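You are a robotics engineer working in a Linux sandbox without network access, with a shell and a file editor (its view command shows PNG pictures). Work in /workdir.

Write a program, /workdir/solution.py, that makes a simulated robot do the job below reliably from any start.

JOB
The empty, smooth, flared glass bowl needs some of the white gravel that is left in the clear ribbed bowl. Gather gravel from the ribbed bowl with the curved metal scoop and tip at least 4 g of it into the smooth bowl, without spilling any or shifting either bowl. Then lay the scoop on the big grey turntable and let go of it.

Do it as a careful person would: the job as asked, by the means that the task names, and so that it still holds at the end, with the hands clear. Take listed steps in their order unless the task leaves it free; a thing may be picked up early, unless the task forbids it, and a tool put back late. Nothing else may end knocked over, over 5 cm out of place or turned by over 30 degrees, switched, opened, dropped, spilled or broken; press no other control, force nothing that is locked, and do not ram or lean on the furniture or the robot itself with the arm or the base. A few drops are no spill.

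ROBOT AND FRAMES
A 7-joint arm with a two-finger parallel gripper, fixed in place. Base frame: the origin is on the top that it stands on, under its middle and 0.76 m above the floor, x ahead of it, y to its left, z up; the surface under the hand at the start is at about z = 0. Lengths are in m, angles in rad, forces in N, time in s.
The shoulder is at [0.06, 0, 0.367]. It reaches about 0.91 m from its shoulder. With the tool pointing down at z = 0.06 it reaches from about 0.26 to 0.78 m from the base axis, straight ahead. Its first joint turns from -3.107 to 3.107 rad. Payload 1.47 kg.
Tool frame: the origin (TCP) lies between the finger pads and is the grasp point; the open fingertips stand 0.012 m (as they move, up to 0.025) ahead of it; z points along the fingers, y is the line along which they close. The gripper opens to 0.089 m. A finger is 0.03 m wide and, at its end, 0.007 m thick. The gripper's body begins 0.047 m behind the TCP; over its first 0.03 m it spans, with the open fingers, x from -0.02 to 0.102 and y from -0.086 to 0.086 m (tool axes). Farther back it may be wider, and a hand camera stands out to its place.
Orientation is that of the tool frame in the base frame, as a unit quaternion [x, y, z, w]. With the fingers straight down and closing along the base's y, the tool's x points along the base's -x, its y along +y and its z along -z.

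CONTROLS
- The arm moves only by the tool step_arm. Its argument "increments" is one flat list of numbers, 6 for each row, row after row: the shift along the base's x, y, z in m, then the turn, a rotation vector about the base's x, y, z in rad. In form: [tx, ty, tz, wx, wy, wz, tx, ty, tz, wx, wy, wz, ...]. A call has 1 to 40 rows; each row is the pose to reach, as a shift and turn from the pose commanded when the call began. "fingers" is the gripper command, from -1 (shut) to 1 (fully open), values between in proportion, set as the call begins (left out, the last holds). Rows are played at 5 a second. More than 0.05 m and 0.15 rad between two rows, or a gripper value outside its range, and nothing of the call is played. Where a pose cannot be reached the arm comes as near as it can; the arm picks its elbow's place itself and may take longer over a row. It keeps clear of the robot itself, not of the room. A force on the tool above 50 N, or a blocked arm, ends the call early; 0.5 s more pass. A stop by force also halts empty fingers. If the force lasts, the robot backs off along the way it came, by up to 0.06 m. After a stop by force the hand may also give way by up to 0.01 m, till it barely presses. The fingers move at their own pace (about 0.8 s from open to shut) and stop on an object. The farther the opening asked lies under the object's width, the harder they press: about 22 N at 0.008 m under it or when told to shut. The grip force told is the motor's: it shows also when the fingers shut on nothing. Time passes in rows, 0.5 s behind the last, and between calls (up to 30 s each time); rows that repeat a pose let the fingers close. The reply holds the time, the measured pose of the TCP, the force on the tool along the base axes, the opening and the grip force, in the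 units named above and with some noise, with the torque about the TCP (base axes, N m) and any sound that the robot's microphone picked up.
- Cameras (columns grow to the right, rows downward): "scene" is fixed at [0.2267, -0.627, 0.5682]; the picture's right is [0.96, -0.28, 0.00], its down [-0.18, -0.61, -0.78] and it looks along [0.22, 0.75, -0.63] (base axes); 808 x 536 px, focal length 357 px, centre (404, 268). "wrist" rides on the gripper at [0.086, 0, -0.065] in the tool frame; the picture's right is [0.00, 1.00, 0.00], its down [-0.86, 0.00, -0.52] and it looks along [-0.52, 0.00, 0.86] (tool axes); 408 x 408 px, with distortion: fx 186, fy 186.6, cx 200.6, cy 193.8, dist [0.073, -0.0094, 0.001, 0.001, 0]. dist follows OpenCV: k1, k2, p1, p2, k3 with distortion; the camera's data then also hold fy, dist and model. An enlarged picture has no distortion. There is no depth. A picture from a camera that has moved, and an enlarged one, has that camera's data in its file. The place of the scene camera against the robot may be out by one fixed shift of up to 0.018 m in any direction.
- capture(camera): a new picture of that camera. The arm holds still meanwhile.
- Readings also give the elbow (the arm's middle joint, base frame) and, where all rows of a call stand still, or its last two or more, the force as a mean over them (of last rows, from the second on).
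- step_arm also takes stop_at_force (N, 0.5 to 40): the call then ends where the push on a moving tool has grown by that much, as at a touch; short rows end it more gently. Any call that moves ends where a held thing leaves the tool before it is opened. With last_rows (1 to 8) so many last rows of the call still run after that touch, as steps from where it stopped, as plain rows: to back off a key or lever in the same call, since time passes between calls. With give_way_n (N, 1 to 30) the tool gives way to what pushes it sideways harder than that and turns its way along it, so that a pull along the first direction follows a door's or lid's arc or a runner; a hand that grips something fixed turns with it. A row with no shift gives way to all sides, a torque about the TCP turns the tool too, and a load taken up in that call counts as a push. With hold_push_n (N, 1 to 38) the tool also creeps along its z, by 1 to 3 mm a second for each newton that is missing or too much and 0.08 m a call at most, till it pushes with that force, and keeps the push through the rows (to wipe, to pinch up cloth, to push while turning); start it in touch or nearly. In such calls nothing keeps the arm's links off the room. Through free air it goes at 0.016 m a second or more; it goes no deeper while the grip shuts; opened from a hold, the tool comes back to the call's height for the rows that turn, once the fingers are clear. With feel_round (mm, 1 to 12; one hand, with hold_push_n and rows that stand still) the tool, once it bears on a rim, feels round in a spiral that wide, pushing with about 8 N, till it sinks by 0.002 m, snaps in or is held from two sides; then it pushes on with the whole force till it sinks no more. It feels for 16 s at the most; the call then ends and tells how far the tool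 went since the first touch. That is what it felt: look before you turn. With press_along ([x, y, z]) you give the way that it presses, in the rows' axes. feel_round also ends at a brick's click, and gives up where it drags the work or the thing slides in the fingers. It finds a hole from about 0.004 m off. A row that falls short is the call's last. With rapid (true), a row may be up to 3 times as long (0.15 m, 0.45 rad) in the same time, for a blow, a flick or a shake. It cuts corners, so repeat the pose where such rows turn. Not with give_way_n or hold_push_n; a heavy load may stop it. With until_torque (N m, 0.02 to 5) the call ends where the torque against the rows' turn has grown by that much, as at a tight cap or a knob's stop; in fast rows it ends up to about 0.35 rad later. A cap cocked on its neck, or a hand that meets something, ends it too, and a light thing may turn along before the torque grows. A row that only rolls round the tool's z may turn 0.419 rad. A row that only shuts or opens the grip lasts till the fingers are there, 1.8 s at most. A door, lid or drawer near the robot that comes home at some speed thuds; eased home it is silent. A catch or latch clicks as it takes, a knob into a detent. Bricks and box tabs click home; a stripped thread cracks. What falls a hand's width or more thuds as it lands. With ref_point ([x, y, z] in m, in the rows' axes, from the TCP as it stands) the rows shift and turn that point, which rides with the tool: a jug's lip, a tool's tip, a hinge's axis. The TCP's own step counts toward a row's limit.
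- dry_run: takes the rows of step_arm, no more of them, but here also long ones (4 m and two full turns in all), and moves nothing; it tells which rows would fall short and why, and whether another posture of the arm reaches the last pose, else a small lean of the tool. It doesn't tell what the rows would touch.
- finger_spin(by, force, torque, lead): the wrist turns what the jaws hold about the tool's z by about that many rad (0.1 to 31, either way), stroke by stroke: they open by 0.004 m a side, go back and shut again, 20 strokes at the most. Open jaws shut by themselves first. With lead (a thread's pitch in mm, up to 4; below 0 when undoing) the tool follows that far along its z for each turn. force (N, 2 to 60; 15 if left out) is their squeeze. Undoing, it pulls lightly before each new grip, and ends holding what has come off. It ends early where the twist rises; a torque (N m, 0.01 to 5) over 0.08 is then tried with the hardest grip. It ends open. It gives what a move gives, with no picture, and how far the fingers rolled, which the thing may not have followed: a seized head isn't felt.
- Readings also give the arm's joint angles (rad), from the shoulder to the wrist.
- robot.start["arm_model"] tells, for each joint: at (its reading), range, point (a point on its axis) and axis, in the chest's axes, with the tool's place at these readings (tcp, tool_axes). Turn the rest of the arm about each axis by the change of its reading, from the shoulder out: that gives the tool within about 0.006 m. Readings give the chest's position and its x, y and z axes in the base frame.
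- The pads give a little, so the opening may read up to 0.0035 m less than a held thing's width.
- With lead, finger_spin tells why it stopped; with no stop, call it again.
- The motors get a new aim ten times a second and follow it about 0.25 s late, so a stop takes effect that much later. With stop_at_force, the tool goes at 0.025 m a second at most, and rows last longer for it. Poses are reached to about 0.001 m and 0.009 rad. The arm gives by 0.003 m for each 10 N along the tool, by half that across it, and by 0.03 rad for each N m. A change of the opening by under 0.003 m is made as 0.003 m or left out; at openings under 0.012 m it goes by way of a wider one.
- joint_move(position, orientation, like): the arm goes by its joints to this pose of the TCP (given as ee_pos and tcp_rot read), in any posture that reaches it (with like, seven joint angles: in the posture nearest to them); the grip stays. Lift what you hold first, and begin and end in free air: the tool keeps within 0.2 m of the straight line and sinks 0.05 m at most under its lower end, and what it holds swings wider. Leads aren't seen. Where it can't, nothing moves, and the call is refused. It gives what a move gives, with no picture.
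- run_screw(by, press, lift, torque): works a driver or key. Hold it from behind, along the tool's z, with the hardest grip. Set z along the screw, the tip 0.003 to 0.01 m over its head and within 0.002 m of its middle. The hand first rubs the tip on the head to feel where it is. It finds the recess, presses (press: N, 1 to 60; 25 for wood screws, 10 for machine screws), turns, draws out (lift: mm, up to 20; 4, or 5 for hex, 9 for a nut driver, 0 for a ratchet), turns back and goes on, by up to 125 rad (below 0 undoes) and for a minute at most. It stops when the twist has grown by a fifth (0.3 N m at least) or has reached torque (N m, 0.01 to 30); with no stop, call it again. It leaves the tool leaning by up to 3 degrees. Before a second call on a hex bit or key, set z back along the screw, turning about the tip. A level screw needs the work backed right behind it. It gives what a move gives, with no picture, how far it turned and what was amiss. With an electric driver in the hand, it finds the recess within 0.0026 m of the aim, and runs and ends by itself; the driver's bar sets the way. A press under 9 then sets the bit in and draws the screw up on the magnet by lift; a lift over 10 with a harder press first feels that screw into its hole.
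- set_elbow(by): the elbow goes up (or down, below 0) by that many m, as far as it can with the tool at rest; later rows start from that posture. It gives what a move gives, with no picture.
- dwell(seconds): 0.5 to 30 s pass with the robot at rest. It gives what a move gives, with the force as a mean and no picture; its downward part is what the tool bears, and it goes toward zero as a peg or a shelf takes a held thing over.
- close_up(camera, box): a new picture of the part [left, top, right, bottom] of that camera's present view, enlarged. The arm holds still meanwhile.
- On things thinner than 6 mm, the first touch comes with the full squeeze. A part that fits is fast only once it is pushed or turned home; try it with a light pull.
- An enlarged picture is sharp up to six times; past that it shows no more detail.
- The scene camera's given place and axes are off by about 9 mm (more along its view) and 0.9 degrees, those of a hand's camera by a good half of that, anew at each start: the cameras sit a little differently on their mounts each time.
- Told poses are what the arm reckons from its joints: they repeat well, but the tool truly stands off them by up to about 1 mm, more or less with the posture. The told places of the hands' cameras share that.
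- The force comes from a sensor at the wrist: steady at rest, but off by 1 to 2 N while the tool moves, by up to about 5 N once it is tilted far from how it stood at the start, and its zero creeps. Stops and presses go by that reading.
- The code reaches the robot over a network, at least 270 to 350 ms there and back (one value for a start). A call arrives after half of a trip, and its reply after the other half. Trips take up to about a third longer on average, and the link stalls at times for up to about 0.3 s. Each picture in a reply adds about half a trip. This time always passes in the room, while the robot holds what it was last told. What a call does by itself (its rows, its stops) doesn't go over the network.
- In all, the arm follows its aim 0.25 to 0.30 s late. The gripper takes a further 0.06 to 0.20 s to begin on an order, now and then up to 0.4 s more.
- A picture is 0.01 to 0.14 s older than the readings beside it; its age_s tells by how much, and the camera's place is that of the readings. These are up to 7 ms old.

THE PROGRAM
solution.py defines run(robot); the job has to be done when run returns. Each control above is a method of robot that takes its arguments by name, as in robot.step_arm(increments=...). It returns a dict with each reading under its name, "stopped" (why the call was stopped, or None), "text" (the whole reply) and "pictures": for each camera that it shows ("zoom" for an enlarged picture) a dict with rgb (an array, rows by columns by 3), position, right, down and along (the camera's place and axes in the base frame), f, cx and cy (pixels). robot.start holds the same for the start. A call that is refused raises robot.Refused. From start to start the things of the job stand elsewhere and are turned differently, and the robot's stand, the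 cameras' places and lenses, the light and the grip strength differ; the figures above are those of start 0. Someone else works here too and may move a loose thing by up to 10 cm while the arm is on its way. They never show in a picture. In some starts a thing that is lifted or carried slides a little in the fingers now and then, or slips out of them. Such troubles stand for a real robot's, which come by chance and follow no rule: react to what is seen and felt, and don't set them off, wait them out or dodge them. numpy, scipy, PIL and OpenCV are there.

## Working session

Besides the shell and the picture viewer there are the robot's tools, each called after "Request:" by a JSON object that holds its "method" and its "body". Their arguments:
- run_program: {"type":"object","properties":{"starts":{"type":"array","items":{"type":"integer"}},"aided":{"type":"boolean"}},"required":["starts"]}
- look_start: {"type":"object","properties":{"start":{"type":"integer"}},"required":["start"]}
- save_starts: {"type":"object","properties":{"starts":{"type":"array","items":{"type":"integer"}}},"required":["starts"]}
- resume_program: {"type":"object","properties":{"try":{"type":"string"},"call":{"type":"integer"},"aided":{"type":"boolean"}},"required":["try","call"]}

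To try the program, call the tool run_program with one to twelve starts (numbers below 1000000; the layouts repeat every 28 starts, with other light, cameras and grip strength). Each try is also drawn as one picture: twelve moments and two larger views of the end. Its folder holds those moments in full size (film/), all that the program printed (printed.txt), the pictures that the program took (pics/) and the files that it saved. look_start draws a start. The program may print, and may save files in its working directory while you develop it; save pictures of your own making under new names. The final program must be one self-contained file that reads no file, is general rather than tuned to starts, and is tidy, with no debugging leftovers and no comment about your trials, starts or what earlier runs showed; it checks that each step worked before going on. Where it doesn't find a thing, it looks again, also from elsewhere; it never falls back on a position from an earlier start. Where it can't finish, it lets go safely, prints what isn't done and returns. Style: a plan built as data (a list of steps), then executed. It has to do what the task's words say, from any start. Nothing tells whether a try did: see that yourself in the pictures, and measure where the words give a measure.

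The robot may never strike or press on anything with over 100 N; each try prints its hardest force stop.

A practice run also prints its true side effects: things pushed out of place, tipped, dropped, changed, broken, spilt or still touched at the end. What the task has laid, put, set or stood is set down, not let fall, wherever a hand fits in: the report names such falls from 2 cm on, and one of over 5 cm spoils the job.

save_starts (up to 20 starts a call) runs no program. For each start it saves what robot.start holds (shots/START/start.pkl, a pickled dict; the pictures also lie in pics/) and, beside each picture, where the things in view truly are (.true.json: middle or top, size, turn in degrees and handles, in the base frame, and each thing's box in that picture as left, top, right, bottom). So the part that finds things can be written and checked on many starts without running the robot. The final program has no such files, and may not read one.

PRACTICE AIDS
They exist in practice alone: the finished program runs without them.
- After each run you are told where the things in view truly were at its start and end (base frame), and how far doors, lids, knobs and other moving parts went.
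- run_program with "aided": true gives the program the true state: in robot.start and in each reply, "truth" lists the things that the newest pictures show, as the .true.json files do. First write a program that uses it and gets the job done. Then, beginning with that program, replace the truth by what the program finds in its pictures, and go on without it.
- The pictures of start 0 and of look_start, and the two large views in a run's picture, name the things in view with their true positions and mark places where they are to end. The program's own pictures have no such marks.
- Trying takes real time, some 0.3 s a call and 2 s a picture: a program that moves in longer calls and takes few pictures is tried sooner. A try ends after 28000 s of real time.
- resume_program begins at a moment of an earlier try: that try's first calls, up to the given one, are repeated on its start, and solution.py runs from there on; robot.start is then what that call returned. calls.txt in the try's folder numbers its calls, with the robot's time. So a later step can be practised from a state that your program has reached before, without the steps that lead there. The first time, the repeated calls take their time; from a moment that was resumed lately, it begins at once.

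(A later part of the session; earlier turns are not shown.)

Request:
{"method": "run_program", "body": {"starts": [401,403,404,405,406,407,408,409,410,411,412,413]}}

```text
start 401: the program ran to its end; ended at 122 s after 59 calls; force stops 0; side effects: none; picture: runs/044_start401/film.png
truly, at the start (base frame, m): metal scoop middle [0.654, -0.031, 0.021], turned -21.0 degrees; ribbed bowl middle [0.191, 0.333, 0.044], turned 77.0 degrees; flared bowl middle [0.474, 0.241, 0.047], turned 24.0 degrees; turntable top [0.792, 0.278, 0.027], turned 0.0 degrees
truly, at the end (base frame, m): metal scoop middle [0.796, 0.273, 0.048], turned 180.0 degrees; ribbed bowl middle [0.191, 0.333, 0.044], turned 77.0 degrees; flared bowl middle [0.474, 0.241, 0.047], turned 24.0 degrees; turntable top [0.792, 0.278, 0.027], turned 0.0 degrees; turntable plate middle [0.792, 0.278, 0.022], turned to -0.3 degrees (shut 0.0, open 360.0); loaded glue stick middle [0.666, 0.532, 0.092], slid to 0.03 (shut 0.0, open 0.1); glue gun middle [0.647, 0.513, 0.031], turned 45.0 degrees; glue gun trigger middle [0.649, 0.515, 0.038], turned to -0.0 degrees (shut 0.0, open 18.0); wire stand middle [0.629, 0.494, 0.015], turned to -0.0 degrees (shut 0.0, open 60.0); sheet of paper middle [0.59, 0.489, 0.003], its own corners [[0.468, 0.452, 0.016], [0.572, 0.361, 0.001], [0.715, 0.523, 0.001], [0.612, 0.613, 0.018]], 100% lying open; round wooden plaque middle [1.0, 0.2, 0.006], turned 20.0 degrees; outlet switch middle [1.06, 0.322, 0.039], turned to 14.0 degrees (shut -14.0, open 14.0); glue gun plug middle [1.06, 0.4, 0.041], turned 0.0 degrees; glue gun cord middle [0.877, 0.553, 0.011]
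truly, parts that move: gold can trigger turns from 0 (shut) to 17 (open) degrees: -0 at the start, -0 to -0 on the way, -0 at the end; loaded glue stick slides from 0 (shut) to 100 (open) mm: 30 at the start, 30 to 30 on the way, 30 at the end; glue gun trigger turns from 0 (shut) to 18 (open) degrees: -0 at the start, -0 to -0 on the way, -0 at the end; wire stand turns from 0 (shut) to 60 (open) degrees: -0 at the start, -0 to -0 on the way, -0 at the end; turntable plate turns from 0 (shut) to 360 (open) degrees: 0 at the start, -0.3 to 0 on the way, -0.3 at the end; outlet switch turns from -14 (shut) to 14 (open) degrees: 14 at the start, 14 to 14 on the way, 14 at the end
Done: about 20 g of gravel show in the smooth bowl, and the scoop lies on the turntable.

start 403: the program ran to its end; ended at 270 s after 136 calls; force stops 0; side effects: none; picture: runs/044_start403/film.png
truly, at the start (base frame, m): metal scoop middle [0.318, -0.006, 0.021], turned 134.0 degrees; ribbed bowl middle [0.852, -0.288, 0.044], turned 180.0 degrees; flared bowl middle [0.619, -0.272, 0.047], turned -108.0 degrees; turntable top [0.308, -0.278, 0.027], turned 180.0 degrees; turntable plate middle [0.308, -0.278, 0.022], turned to 0.0 degrees (shut 0.0, open 360.0); loaded glue stick middle [0.434, -0.532, 0.092], slid to 0.03 (shut 0.0, open 0.1); round wooden plaque middle [0.1, -0.2, 0.006], turned -160.0 degrees; glue gun middle [0.453, -0.513, 0.031], turned -135.0 degrees; glue gun trigger middle [0.451, -0.515, 0.038], turned to -0.0 degrees (shut 0.0, open 18.0); wire stand middle [0.471, -0.495, 0.015], turned to -0.0 degrees (shut 0.0, open 60.0); glue gun cord middle [0.223, -0.553, 0.011]; sheet of paper middle [0.51, -0.489, 0.003], its own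 corners [[0.631, -0.452, 0.016], [0.528, -0.361, 0.001], [0.385, -0.523, 0.001], [0.488, -0.613, 0.018]], 100% lying open
truly, at the end (base frame, m): metal scoop middle [0.318, -0.281, 0.048], turned 179.0 degrees; ribbed bowl middle [0.852, -0.288, 0.044], turned -180.0 degrees; flared bowl middle [0.619, -0.272, 0.047], turned -108.0 degrees; turntable top [0.308, -0.278, 0.027], turned 180.0 degrees; turntable plate middle [0.308, -0.278, 0.022], turned to -0.3 degrees (shut 0.0, open 360.0); loaded glue stick middle [0.434, -0.532, 0.092], slid to 0.03 (shut 0.0, open 0.1); outlet switch middle [0.039, -0.322, 0.039], turned to 14.0 degrees (shut -14.0, open 14.0); glue gun plug middle [0.04, -0.4, 0.041], turned 180.0 degrees; round wooden plaque middle [0.1, -0.2, 0.006], turned -160.0 degrees; glue gun middle [0.453, -0.513, 0.031], turned -135.0 degrees; glue gun trigger middle [0.451, -0.515, 0.038], turned to -0.0 degrees (shut 0.0, open 18.0); glue gun cord middle [0.223, -0.553, 0.011]; wire stand middle [0.471, -0.495, 0.015], turned to -0.0 degrees (shut 0.0, open 60.0); sheet of paper middle [0.51, -0.489, 0.003], its own corners [[0.631, -0.452, 0.016], [0.528, -0.361, 0.001], [0.385, -0.523, 0.001], [0.488, -0.613, 0.018]], 100% lying open; sanding block middle [-0.035, -0.195, 0.015], turned -105.0 degrees
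truly, parts that move: turntable plate turns from 0 (shut) to 360 (open) degrees: 0 at the start, -0.3 to 0 on the way, -0.3 at the end; loaded glue stick slides from 0 (shut) to 100 (open) mm: 30 at the start, 30 to 30 on the way, 30 at the end; glue gun trigger turns from 0 (shut) to 18 (open) degrees: -0 at the start, -0 to -0 on the way, -0 at the end; wire stand turns from 0 (shut) to 60 (open) degrees: -0 at the start, -0 to -0 on the way, -0 at the end; outlet switch turns from -14 (shut) to 14 (open) degrees: 14 at the start, 14 to 14 on the way, 14 at the end
Could not take the scoop: the scoop has left the fingers.
Could not take the scoop: the scoop has left the fingers.
Could not take the scoop: the scoop has left the fingers.
Could not take the scoop: the scoop has left the fingers.
Could not take the scoop: the scoop has left the fingers.
Done: about 23 g of gravel show in the smooth bowl, and the scoop lies on the turntable.

start 404: the program ran to its end; ended at 116 s after 53 calls; force stops 0; side effects: none; picture: runs/044_start404/film.png
truly, at the start (base frame, m): metal scoop middle [0.369, 0.043, 0.021], turned 161.0 degrees; ribbed bowl middle [0.796, -0.269, 0.044], turned -178.0 degrees; flared bowl middle [0.54, -0.261, 0.047], turned 170.0 degrees; turntable top [0.308, -0.278, 0.027], turned -180.0 degrees
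truly, at the end (base frame, m): metal scoop middle [0.317, -0.281, 0.047], turned 89.0 degrees; ribbed bowl middle [0.796, -0.269, 0.044], turned -178.0 degrees; flared bowl middle [0.54, -0.261, 0.047], turned 170.0 degrees; turntable top [0.308, -0.278, 0.027], turned -180.0 degrees; turntable plate middle [0.308, -0.278, 0.022], turned to 0.0 degrees (shut 0.0, open 360.0); round wooden plaque middle [0.1, -0.2, 0.006], turned -160.0 degrees; loaded glue stick middle [0.434, -0.532, 0.092], slid to 0.03 (shut 0.0, open 0.1); outlet switch middle [0.04, -0.322, 0.039], turned to 14.0 degrees (shut -14.0, open 14.0); glue gun middle [0.453, -0.513, 0.031], turned -135.0 degrees; glue gun plug middle [0.04, -0.4, 0.041], turned 180.0 degrees; glue gun trigger middle [0.451, -0.515, 0.038], turned to -0.0 degrees (shut 0.0, open 18.0); wire stand middle [0.471, -0.494, 0.015], turned to -0.0 degrees (shut 0.0, open 60.0)
truly, parts that move: turntable plate turns from 0 (shut) to 360 (open) degrees: 0 at the start, 0 to 0.2 on the way, 0 at the end; wire stand turns from 0 (shut) to 60 (open) degrees: -0 at the start, -0 to -0 on the way, -0 at the end; loaded glue stick slides from 0 (shut) to 100 (open) mm: 30 at the start, 30 to 30 on the way, 30 at the end; glue gun trigger turns from 0 (shut) to 18 (open) degrees: -0 at the start, -0 to -0 on the way, -0 at the end; outlet switch turns from -14 (shut) to 14 (open) degrees: 14 at the start, 14 to 14 on the way, 14 at the end
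Done: about 23 g of gravel show in the smooth bowl, and the scoop lies on the turntable.

start 405: the program ran to its end; ended at 160 s after 79 calls; force stops 0; side effects: none; picture: runs/044_start405/film.png
truly, at the start (base frame, m): metal scoop middle [0.521, 0.014, 0.021], turned 138.0 degrees; ribbed bowl middle [0.13, 0.416, 0.044], turned -6.0 degrees; flared bowl middle [0.41, 0.24, 0.047], turned 0.0 degrees; turntable top [0.742, 0.228, 0.027], turned 0.0 degrees; sheet of paper middle [0.54, 0.439, 0.003], its own corners [[0.418, 0.402, 0.016], [0.522, 0.311, 0.001], [0.665, 0.473, 0.001], [0.562, 0.563, 0.018]], 100% lying open; wire stand middle [0.579, 0.444, 0.015], turned to -0.0 degrees (shut 0.0, open 60.0); loaded glue stick middle [0.616, 0.482, 0.092], slid to 0.03 (shut 0.0, open 0.1); glue gun middle [0.597, 0.463, 0.031], turned 45.0 degrees; turntable plate middle [0.742, 0.228, 0.022], turned to 0.0 degrees (shut 0.0, open 360.0)
truly, at the end (base frame, m): metal scoop middle [0.747, 0.24, 0.047], turned -136.0 degrees; ribbed bowl middle [0.13, 0.416, 0.044], turned -6.0 degrees; flared bowl middle [0.41, 0.24, 0.047], turned 0.0 degrees; turntable top [0.742, 0.228, 0.027], turned 1.0 degrees; turntable plate middle [0.742, 0.228, 0.022], turned to 1.1 degrees (shut 0.0, open 360.0); loaded glue stick middle [0.616, 0.482, 0.092], slid to 0.03 (shut 0.0, open 0.1); round wooden plaque middle [0.95, 0.15, 0.006], turned 20.0 degrees; glue gun middle [0.597, 0.463, 0.031], turned 45.0 degrees; outlet switch middle [1.01, 0.272, 0.039], turned to 14.0 degrees (shut -14.0, open 14.0); glue gun trigger middle [0.599, 0.465, 0.038], turned to -0.0 degrees (shut 0.0, open 18.0); wire stand middle [0.579, 0.444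, 0.015], turned to -0.0 degrees (shut 0.0, open 60.0); glue gun plug middle [1.01, 0.35, 0.041], turned 0.0 degrees; sheet of paper middle [0.54, 0.439, 0.003], its own corners [[0.418, 0.402, 0.016], [0.522, 0.311, 0.001], [0.665, 0.473, 0.001], [0.562, 0.563, 0.018]], 100% lying open
truly, parts that move: wire stand turns from 0 (shut) to 60 (open) degrees: -0 at the start, -0 to -0 on the way, -0 at the end; loaded glue stick slides from 0 (shut) to 100 (open) mm: 30 at the start, 30 to 30 on the way, 30 at the end; turntable plate turns from 0 (shut) to 360 (open) degrees: 0 at the start, 0 to 1.1 on the way, 1.1 at the end; gold can trigger turns from 0 (shut) to 17 (open) degrees: -0 at the start, -0 to -0 on the way, -0 at the end; glue gun trigger turns from 0 (shut) to 18 (open) degrees: -0 at the start, -0 to -0 on the way, -0 at the end; outlet switch turns from -14 (shut) to 14 (open) degrees: 14 at the start, 14 to 14 on the way, 14 at the end
Could not take the scoop: the scoop has moved.
Could not take the scoop: the scoop has left the fingers.
Done: about 22 g of gravel show in the smooth bowl, and the scoop lies on the turntable.

start 406: the program ran to its end; ended at 164 s after 80 calls; force stops 0; side effects: none; picture: runs/044_start406/film.png
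truly, at the start (base frame, m): metal scoop middle [0.621, 0.001, 0.021], turned 5.0 degrees; ribbed bowl middle [0.197, 0.343, 0.044], turned 95.0 degrees; flared bowl middle [0.468, 0.362, 0.047], turned -128.0 degrees; turntable top [0.842, 0.278, 0.027], turned 0.0 degrees
truly, at the end (base frame, m): metal scoop middle [0.846, 0.285, 0.047], turned -165.0 degrees; ribbed bowl middle [0.197, 0.343, 0.044], turned 95.0 degrees; flared bowl middle [0.468, 0.362, 0.047], turned -128.0 degrees; turntable top [0.842, 0.278, 0.027], turned 0.0 degrees; turntable plate middle [0.842, 0.278, 0.022], turned to -0.1 degrees (shut 0.0, open 360.0); loaded glue stick middle [0.716, 0.532, 0.092], slid to 0.03 (shut 0.0, open 0.1); glue gun middle [0.697, 0.513, 0.031], turned 45.0 degrees; glue gun trigger middle [0.699, 0.515, 0.038], turned to -0.0 degrees (shut 0.0, open 18.0); round wooden plaque middle [1.05, 0.2, 0.006], turned 20.0 degrees; wire stand middle [0.679, 0.494, 0.015], turned to -0.0 degrees (shut 0.0, open 60.0); outlet switch middle [1.11, 0.322, 0.039], turned to 14.0 degrees (shut -14.0, open 14.0); sheet of paper middle [0.64, 0.489, 0.003], its own corners [[0.518, 0.452, 0.016], [0.622, 0.361, 0.001], [0.765, 0.523, 0.001], [0.662, 0.613, 0.018]], 100% lying open; glue gun plug middle [1.11, 0.4, 0.041], turned 0.0 degrees
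truly, parts that move: black can trigger turns from 0 (shut) to 17 (open) degrees: -0 at the start, -0 to -0 on the way, -0 at the end; gold can trigger turns from 0 (shut) to 17 (open) degrees: -0 at the start, -0 to -0 on the way, -0 at the end; loaded glue stick slides from 0 (shut) to 100 (open) mm: 30 at the start, 30 to 30 on the way, 30 at the end; wire stand turns from 0 (shut) to 60 (open) degrees: -0 at the start, -0 to -0 on the way, -0 at the end; glue gun trigger turns from 0 (shut) to 18 (open) degrees: -0 at the start, -0 to -0 on the way, -0 at the end; turntable plate turns from 0 (shut) to 360 (open) degrees: 0 at the start, -0.1 to 0 on the way, -0.1 at the end; outlet switch turns from -14 (shut) to 14 (open) degrees: 14 at the start, 14 to 14 on the way, 14 at the end
Could not bring the scoop to the ribbed bowl: the scoop has left the fingers.
Done: about 16 g of gravel show in the smooth bowl, and the scoop lies on the turntable.

start 407: the program ran to its end; ended at 128 s after 61 calls; force stops 0; side effects: none; picture: runs/044_start407/film.png
truly, at the start (base frame, m): metal scoop middle [0.485, 0.051, 0.021], turned -66.0 degrees; ribbed bowl middle [0.173, 0.322, 0.044], turned 14.0 degrees; flared bowl middle [0.46, 0.29, 0.047], turned 0.0 degrees; turntable top [0.792, 0.278, 0.027], turned 0.0 degrees; turntable plate middle [0.792, 0.278, 0.022], turned to 0.0 degrees (shut 0.0, open 360.0)
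truly, at the end (base frame, m): metal scoop middle [0.795, 0.276, 0.047], turned -166.0 degrees; ribbed bowl middle [0.173, 0.322, 0.044], turned 14.0 degrees; flared bowl middle [0.46, 0.29, 0.047], turned 0.0 degrees; turntable top [0.792, 0.278, 0.027], turned -1.0 degrees; turntable plate middle [0.792, 0.278, 0.022], turned to -0.9 degrees (shut 0.0, open 360.0); loaded glue stick middle [0.666, 0.532, 0.092], slid to 0.03 (shut 0.0, open 0.1); glue gun middle [0.647, 0.513, 0.031], turned 45.0 degrees; glue gun trigger middle [0.649, 0.515, 0.038], turned to -0.0 degrees (shut 0.0, open 18.0); round wooden plaque middle [1.0, 0.2, 0.006], turned 20.0 degrees; wire stand middle [0.629, 0.494, 0.015], turned to -0.0 degrees (shut 0.0, open 60.0); outlet switch middle [1.06, 0.322, 0.039], turned to 14.0 degrees (shut -14.0, open 14.0); sheet of paper middle [0.59, 0.489, 0.003], its own corners [[0.468, 0.452, 0.016], [0.572, 0.361, 0.001], [0.715, 0.523, 0.001], [0.612, 0.613, 0.018]], 100% lying open; glue gun plug middle [1.06, 0.4, 0.041], turned 0.0 degrees
truly, parts that move: turntable plate turns from 0 (shut) to 360 (open) degrees: 0 at the start, -0.9 to 0 on the way, -0.9 at the end; gold can trigger turns from 0 (shut) to 17 (open) degrees: -0 at the start, -0 to -0 on the way, -0 at the end; wire stand turns from 0 (shut) to 60 (open) degrees: -0 at the start, -0 to -0 on the way, -0 at the end; glue gun trigger turns from 0 (shut) to 18 (open) degrees: -0 at the start, -0 to -0 on the way, -0 at the end; loaded glue stick slides from 0 (shut) to 100 (open) mm: 30 at the start, 30 to 30 on the way, 30 at the end; outlet switch turns from -14 (shut) to 14 (open) degrees: 14 at the start, 14 to 14 on the way, 14 at the end
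Could not take the scoop: the scoop has left the fingers.
Done: about 23 g of gravel show in the smooth bowl, and the scoop lies on the turntable.

start 408: the program ran to its end; ended at 101 s after 48 calls; force stops 0; side effects: none; picture: runs/044_start408/film.png
truly, at the start (base frame, m): metal scoop middle [0.453, -0.007, 0.021], turned 6.0 degrees; ribbed bowl middle [0.09, 0.334, 0.044], turned 144.0 degrees; flared bowl middle [0.404, 0.247, 0.047], turned 11.0 degrees; turntable top [0.742, 0.278, 0.027], turned 0.0 degrees
truly, at the end (base frame, m): metal scoop middle [0.747, 0.287, 0.047], turned -135.0 degrees; ribbed bowl middle [0.09, 0.334, 0.044], turned 144.0 degrees; flared bowl middle [0.404, 0.247, 0.047], turned 11.0 degrees; turntable top [0.742, 0.278, 0.027], turned 0.0 degrees; turntable plate middle [0.742, 0.278, 0.022], turned to -0.1 degrees (shut 0.0, open 360.0); loaded glue stick middle [0.616, 0.532, 0.092], slid to 0.03 (shut 0.0, open 0.1); round wooden plaque middle [0.95, 0.2, 0.006], turned 20.0 degrees; glue gun middle [0.597, 0.513, 0.031], turned 45.0 degrees; outlet switch middle [1.01, 0.322, 0.039], turned to 14.0 degrees (shut -14.0, open 14.0); glue gun trigger middle [0.599, 0.515, 0.038], turned to -0.0 degrees (shut 0.0, open 18.0); wire stand middle [0.579, 0.494, 0.015], turned to -0.0 degrees (shut 0.0, open 60.0); glue gun plug middle [1.01, 0.4, 0.041], turned 0.0 degrees; sheet of paper middle [0.54, 0.489, 0.003], its own corners [[0.418, 0.452, 0.016], [0.522, 0.361, 0.001], [0.665, 0.523, 0.001], [0.562, 0.613, 0.018]], 100% lying open
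truly, parts that move: gold can trigger turns from 0 (shut) to 17 (open) degrees: -0 at the start, -0 to -0 on the way, -0 at the end; turntable plate turns from 0 (shut) to 360 (open) degrees: 0 at the start, -0.1 to 0 on the way, -0.1 at the end; wire stand turns from 0 (shut) to 60 (open) degrees: -0 at the start, -0 to -0 on the way, -0 at the end; glue gun trigger turns from 0 (shut) to 18 (open) degrees: -0 at the start, -0 to -0 on the way, -0 at the end; loaded glue stick slides from 0 (shut) to 100 (open) mm: 30 at the start, 30 to 30 on the way, 30 at the end; outlet switch turns from -14 (shut) to 14 (open) degrees: 14 at the start, 14 to 14 on the way, 14 at the end
Done: about 18 g of gravel show in the smooth bowl, and the scoop lies on the turntable.

start 409: the program ran to its end; ended at 88 s after 41 calls; force stops 0; side effects: none; picture: runs/044_start409/film.png
truly, at the start (base frame, m): metal scoop middle [0.281, 0.345, 0.021], turned 67.0 degrees; ribbed bowl middle [0.815, 0.417, 0.044], turned 143.0 degrees; flared bowl middle [0.633, 0.22, 0.047], turned -6.0 degrees; turntable top [0.414, 0.021, 0.027], turned -135.0 degrees
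truly, at the end (base frame, m): metal scoop middle [0.419, 0.022, 0.047], turned 103.0 degrees; ribbed bowl middle [0.815, 0.417, 0.044], turned 143.0 degrees; flared bowl middle [0.633, 0.22, 0.047], turned -6.0 degrees; turntable top [0.414, 0.021, 0.027], turned -134.0 degrees; turntable plate middle [0.414, 0.021, 0.022], turned to 0.7 degrees (shut 0.0, open 360.0); loaded glue stick middle [0.683, -0.069, 0.092], slid to 0.03 (shut 0.0, open 0.1); glue gun middle [0.683, -0.042, 0.031], turned -90.0 degrees; glue gun trigger middle [0.683, -0.045, 0.038], turned to -0.0 degrees (shut 0.0, open 18.0); wire stand middle [0.683, -0.016, 0.015], turned to -0.0 degrees (shut 0.0, open 60.0); round wooden plaque middle [0.212, -0.071, 0.006], turned -115.0 degrees; sheet of paper middle [0.706, 0.015, 0.003], its own corners [[0.766, 0.127, 0.016], [0.629, 0.118, 0.001], [0.642, -0.097, 0.001], [0.779, -0.089, 0.018]], 100% lying open; outlet switch middle [0.256, -0.2, 0.039], turned to 14.0 degrees (shut -14.0, open 14.0); glue gun plug middle [0.311, -0.254, 0.041], turned -135.0 degrees; glue gun cord middle [0.549, -0.233, 0.011]
truly, parts that move: turntable plate turns from 0 (shut) to 360 (open) degrees: 0 at the start, 0 to 0.7 on the way, 0.7 at the end; wire stand turns from 0 (shut) to 60 (open) degrees: -0 at the start, -0 to -0 on the way, -0 at the end; loaded glue stick slides from 0 (shut) to 100 (open) mm: 30 at the start, 30 to 30 on the way, 30 at the end; outlet switch turns from -14 (shut) to 14 (open) degrees: 14 at the start, 14 to 14 on the way, 14 at the end; glue gun trigger turns from 0 (shut) to 18 (open) degrees: -0 at the start, -0 to -0 on the way, -0 at the end
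Done: about 24 g of gravel show in the smooth bowl, and the scoop lies on the turntable.

start 410: the program ran to its end; ended at 126 s after 65 calls; force stops 0; side effects: none; picture: runs/044_start410/film.png
truly, at the start (base frame, m): metal scoop middle [0.486, 0.075, 0.021], turned -152.0 degrees; ribbed bowl middle [0.211, 0.338, 0.044], turned 34.0 degrees; flared bowl middle [0.467, 0.267, 0.047], turned 178.0 degrees; turntable top [0.792, 0.278, 0.027], turned 0.0 degrees
truly, at the end (base frame, m): metal scoop middle [0.801, 0.27, 0.048], turned 164.0 degrees; ribbed bowl middle [0.211, 0.338, 0.044], turned 34.0 degrees; flared bowl middle [0.467, 0.267, 0.047], turned 178.0 degrees; turntable top [0.792, 0.278, 0.027], turned 0.0 degrees; turntable plate middle [0.792, 0.278, 0.022], turned to 0.3 degrees (shut 0.0, open 360.0); loaded glue stick middle [0.666, 0.532, 0.092], slid to 0.03 (shut 0.0, open 0.1); glue gun middle [0.647, 0.513, 0.031], turned 45.0 degrees; glue gun trigger middle [0.649, 0.515, 0.038], turned to -0.0 degrees (shut 0.0, open 18.0); wire stand middle [0.629, 0.494, 0.015], turned to -0.0 degrees (shut 0.0, open 60.0); sheet of paper middle [0.59, 0.489, 0.003], its own corners [[0.468, 0.452, 0.016], [0.572, 0.361, 0.001], [0.715, 0.523, 0.001], [0.612, 0.613, 0.018]], 100% lying open; round wooden plaque middle [1.0, 0.2, 0.006], turned 20.0 degrees; outlet switch middle [1.06, 0.322, 0.039], turned to 14.0 degrees (shut -14.0, open 14.0); glue gun plug middle [1.06, 0.4, 0.041], turned 0.0 degrees; glue gun cord middle [0.877, 0.553, 0.011]
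truly, parts that move: gold can trigger turns from 0 (shut) to 17 (open) degrees: -0 at the start, -0 to -0 on the way, -0 at the end; loaded glue stick slides from 0 (shut) to 100 (open) mm: 30 at the start, 30 to 30 on the way, 30 at the end; turntable plate turns from 0 (shut) to 360 (open) degrees: 0 at the start, 0 to 0.3 on the way, 0.3 at the end; wire stand turns from 0 (shut) to 60 (open) degrees: -0 at the start, -0 to -0 on the way, -0 at the end; glue gun trigger turns from 0 (shut) to 18 (open) degrees: -0 at the start, -0 to -0 on the way, -0 at the end; outlet switch turns from -14 (shut) to 14 (open) degrees: 14 at the start, 14 to 14 on the way, 14 at the end
Could not take the scoop: the scoop has left the fingers.
Done: about 31 g of gravel show in the smooth bowl, and the scoop lies on the turntable.

start 411: the program ran to its end; ended at 89 s after 42 calls; force stops 0; side effects: none; picture: runs/044_start411/film.png
truly, at the start (base frame, m): metal scoop middle [0.832, -0.036, 0.021], turned 175.0 degrees; ribbed bowl middle [0.331, 0.228, 0.044], turned -15.0 degrees; flared bowl middle [0.618, 0.183, 0.047], turned 101.0 degrees; turntable top [0.842, 0.228, 0.027], turned 0.0 degrees
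truly, at the end (base frame, m): metal scoop middle [0.844, 0.232, 0.047], turned 165.0 degrees; ribbed bowl middle [0.331, 0.228, 0.044], turned -15.0 degrees; flared bowl middle [0.618, 0.183, 0.047], turned 101.0 degrees; turntable top [0.842, 0.228, 0.027], turned 0.0 degrees; turntable plate middle [0.842, 0.228, 0.022], turned to -0.2 degrees (shut 0.0, open 360.0); loaded glue stick middle [0.716, 0.482, 0.092], slid to 0.03 (shut 0.0, open 0.1); glue gun middle [0.697, 0.463, 0.031], turned 45.0 degrees; glue gun trigger middle [0.699, 0.465, 0.038], turned to -0.0 degrees (shut 0.0, open 18.0); wire stand middle [0.679, 0.444, 0.015], turned to -0.0 degrees (shut 0.0, open 60.0); sheet of paper middle [0.64, 0.439, 0.003], its own corners [[0.518, 0.402, 0.016], [0.622, 0.311, 0.001], [0.765, 0.473, 0.001], [0.662, 0.563, 0.018]], 100% lying open; round wooden plaque middle [1.05, 0.15, 0.006], turned 20.0 degrees; outlet switch middle [1.11, 0.272, 0.039], turned to 14.0 degrees (shut -14.0, open 14.0); glue gun plug middle [1.11, 0.35, 0.041], turned 0.0 degrees; glue gun cord middle [0.927, 0.503, 0.011]
truly, parts that move: turntable plate turns from 0 (shut) to 360 (open) degrees: 0 at the start, -0.2 to 0 on the way, -0.2 at the end; outlet switch turns from -14 (shut) to 14 (open) degrees: 14 at the start, 14 to 14 on the way, 14 at the end; wire stand turns from 0 (shut) to 60 (open) degrees: -0 at the start, -0 to -0 on the way, -0 at the end; loaded glue stick slides from 0 (shut) to 100 (open) mm: 30 at the start, 30 to 30 on the way, 30 at the end; glue gun trigger turns from 0 (shut) to 18 (open) degrees: -0 at the start, -0 to -0 on the way, -0 at the end
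Done: about 18 g of gravel show in the smooth bowl, and the scoop lies on the turntable.

start 412: the program ran to its end; ended at 132 s after 64 calls; force stops 0; side effects: spilled 2 ml, and the words allow no drop; something was spilt; picture: runs/044_start412/film.png
truly, at the start (base frame, m): metal scoop middle [0.677, 0.043, 0.021], turned 179.0 degrees; ribbed bowl middle [0.217, 0.332, 0.044], turned 96.0 degrees; flared bowl middle [0.482, 0.242, 0.047], turned 14.0 degrees; turntable top [0.792, 0.228, 0.027], turned 0.0 degrees; sheet of paper middle [0.59, 0.439, 0.003], its own corners [[0.468, 0.402, 0.016], [0.572, 0.311, 0.001], [0.715, 0.473, 0.001], [0.612, 0.563, 0.018]], 100% lying open; loaded glue stick middle [0.666, 0.482, 0.092], slid to 0.03 (shut 0.0, open 0.1); wire stand middle [0.629, 0.444, 0.015], turned to -0.0 degrees (shut 0.0, open 60.0); glue gun middle [0.647, 0.463, 0.031], turned 45.0 degrees; turntable plate middle [0.792, 0.228, 0.022], turned to 0.0 degrees (shut 0.0, open 360.0)
truly, at the end (base frame, m): metal scoop middle [0.783, 0.232, 0.047], turned -136.0 degrees; ribbed bowl middle [0.217, 0.332, 0.044], turned 96.0 degrees; flared bowl middle [0.482, 0.242, 0.047], turned 14.0 degrees; turntable top [0.792, 0.228, 0.027], turned 0.0 degrees; turntable plate middle [0.792, 0.228, 0.022], turned to -0.3 degrees (shut 0.0, open 360.0); loaded glue stick middle [0.666, 0.482, 0.092], slid to 0.03 (shut 0.0, open 0.1); round wooden plaque middle [1.0, 0.15, 0.006], turned 20.0 degrees; glue gun middle [0.647, 0.463, 0.031], turned 45.0 degrees; glue gun trigger middle [0.649, 0.465, 0.038], turned to -0.0 degrees (shut 0.0, open 18.0); outlet switch middle [1.06, 0.272, 0.039], turned to 14.0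 degrees (shut -14.0, open 14.0); wire stand middle [0.629, 0.444, 0.015], turned to -0.0 degrees (shut 0.0, open 60.0); glue gun plug middle [1.06, 0.35, 0.041], turned 0.0 degrees; sheet of paper middle [0.59, 0.439, 0.003], its own corners [[0.468, 0.402, 0.016], [0.572, 0.311, 0.001], [0.715, 0.473, 0.001], [0.612, 0.563, 0.018]], 100% lying open
truly, parts that move: loaded glue stick slides from 0 (shut) to 100 (open) mm: 30 at the start, 30 to 30 on the way, 30 at the end; wire stand turns from 0 (shut) to 60 (open) degrees: -0 at the start, -0 to -0 on the way, -0 at the end; turntable plate turns from 0 (shut) to 360 (open) degrees: 0 at the start, -0.3 to 0 on the way, -0.3 at the end; gold can trigger turns from 0 (shut) to 17 (open) degrees: -0 at the start, -0 to -0 on the way, -0 at the end; glue gun trigger turns from 0 (shut) to 18 (open) degrees: -0 at the start, -0 to -0 on the way, -0 at the end; outlet switch turns from -14 (shut) to 14 (open) degrees: 14 at the start, 14 to 14 on the way, 14 at the end
Could not take the scoop: the scoop has left the fingers.
Done: about 38 g of gravel show in the smooth bowl, and the scoop lies on the turntable.

start 413: the program ran to its end; ended at 170 s after 86 calls; force stops 0; side effects: none; picture: runs/044_start413/film.png
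truly, at the start (base frame, m): metal scoop middle [0.293, 0.248, 0.021], turned -173.0 degrees; ribbed bowl middle [0.781, 0.422, 0.044], turned -136.0 degrees; flared bowl middle [0.579, 0.229, 0.047], turned -126.0 degrees; turntable top [0.414, 0.021, 0.027], turned -135.0 degrees; turntable plate middle [0.414, 0.021, 0.022], turned to 0.0 degrees (shut 0.0, open 360.0); loaded glue stick middle [0.683, -0.069, 0.092], slid to 0.03 (shut 0.0, open 0.1); glue gun middle [0.683, -0.042, 0.031], turned -90.0 degrees; glue gun trigger middle [0.683, -0.045, 0.038], turned to -0.0 degrees (shut 0.0, open 18.0); wire stand middle [0.683, -0.016, 0.015], turned to -0.0 degrees (shut 0.0, open 60.0); glue gun cord middle [0.549, -0.233, 0.011]; glue gun plug middle [0.311, -0.254, 0.041], turned -135.0 degrees; outlet switch middle [0.256, -0.2, 0.039], turned to 14.0 degrees (shut -14.0, open 14.0); sheet of paper middle [0.706, 0.015, 0.003], its own corners [[0.766, 0.127, 0.016], [0.629, 0.118, 0.001], [0.642, -0.097, 0.001], [0.779, -0.089, 0.018]], 100% lying open; round wooden plaque middle [0.212, -0.071, 0.006], turned -115.0 degrees
truly, at the end (base frame, m): metal scoop middle [0.421, 0.027, 0.047], turned 74.0 degrees; ribbed bowl middle [0.781, 0.422, 0.044], turned -136.0 degrees; flared bowl middle [0.579, 0.229, 0.047], turned -126.0 degrees; turntable top [0.414, 0.021, 0.027], turned -135.0 degrees; turntable plate middle [0.414, 0.021, 0.022], turned to 0.3 degrees (shut 0.0, open 360.0); loaded glue stick middle [0.683, -0.069, 0.092], slid to 0.03 (shut 0.0, open 0.1); glue gun middle [0.683, -0.042, 0.031], turned -90.0 degrees; glue gun trigger middle [0.683, -0.045, 0.038], turned to -0.0 degrees (shut 0.0, open 18.0); wire stand middle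 [0.683, -0.016, 0.015], turned to -0.0 degrees (shut 0.0, open 60.0); round wooden plaque middle [0.212, -0.071, 0.006], turned -115.0 degrees; sheet of paper middle [0.706, 0.015, 0.003], its own corners [[0.766, 0.127, 0.016], [0.629, 0.118, 0.001], [0.642, -0.097, 0.001], [0.779, -0.089, 0.018]], 100% lying open; outlet switch middle [0.256, -0.2, 0.039], turned to 14.0 degrees (shut -14.0, open 14.0); glue gun plug middle [0.311, -0.254, 0.041], turned -135.0 degrees; glue gun cord middle [0.549, -0.233, 0.011]
truly, parts that move: turntable plate turns from 0 (shut) to 360 (open) degrees: 0 at the start, 0 to 0.3 on the way, 0.3 at the end; loaded glue stick slides from 0 (shut) to 100 (open) mm: 30 at the start, 30 to 30 on the way, 30 at the end; glue gun trigger turns from 0 (shut) to 18 (open) degrees: -0 at the start, -0 to -0 on the way, -0 at the end; wire stand turns from 0 (shut) to 60 (open) degrees: -0 at the start, -0 to -0 on the way, -0 at the end; outlet switch turns from -14 (shut) to 14 (open) degrees: 14 at the start, 14 to 14 on the way, 14 at the end
Could not take the scoop: the scoop has left the fingers.
Could not take the scoop: the scoop has left the fingers.
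Done: about 29 g of gravel show in the smooth bowl, and the scoop lies on the turntable.
```

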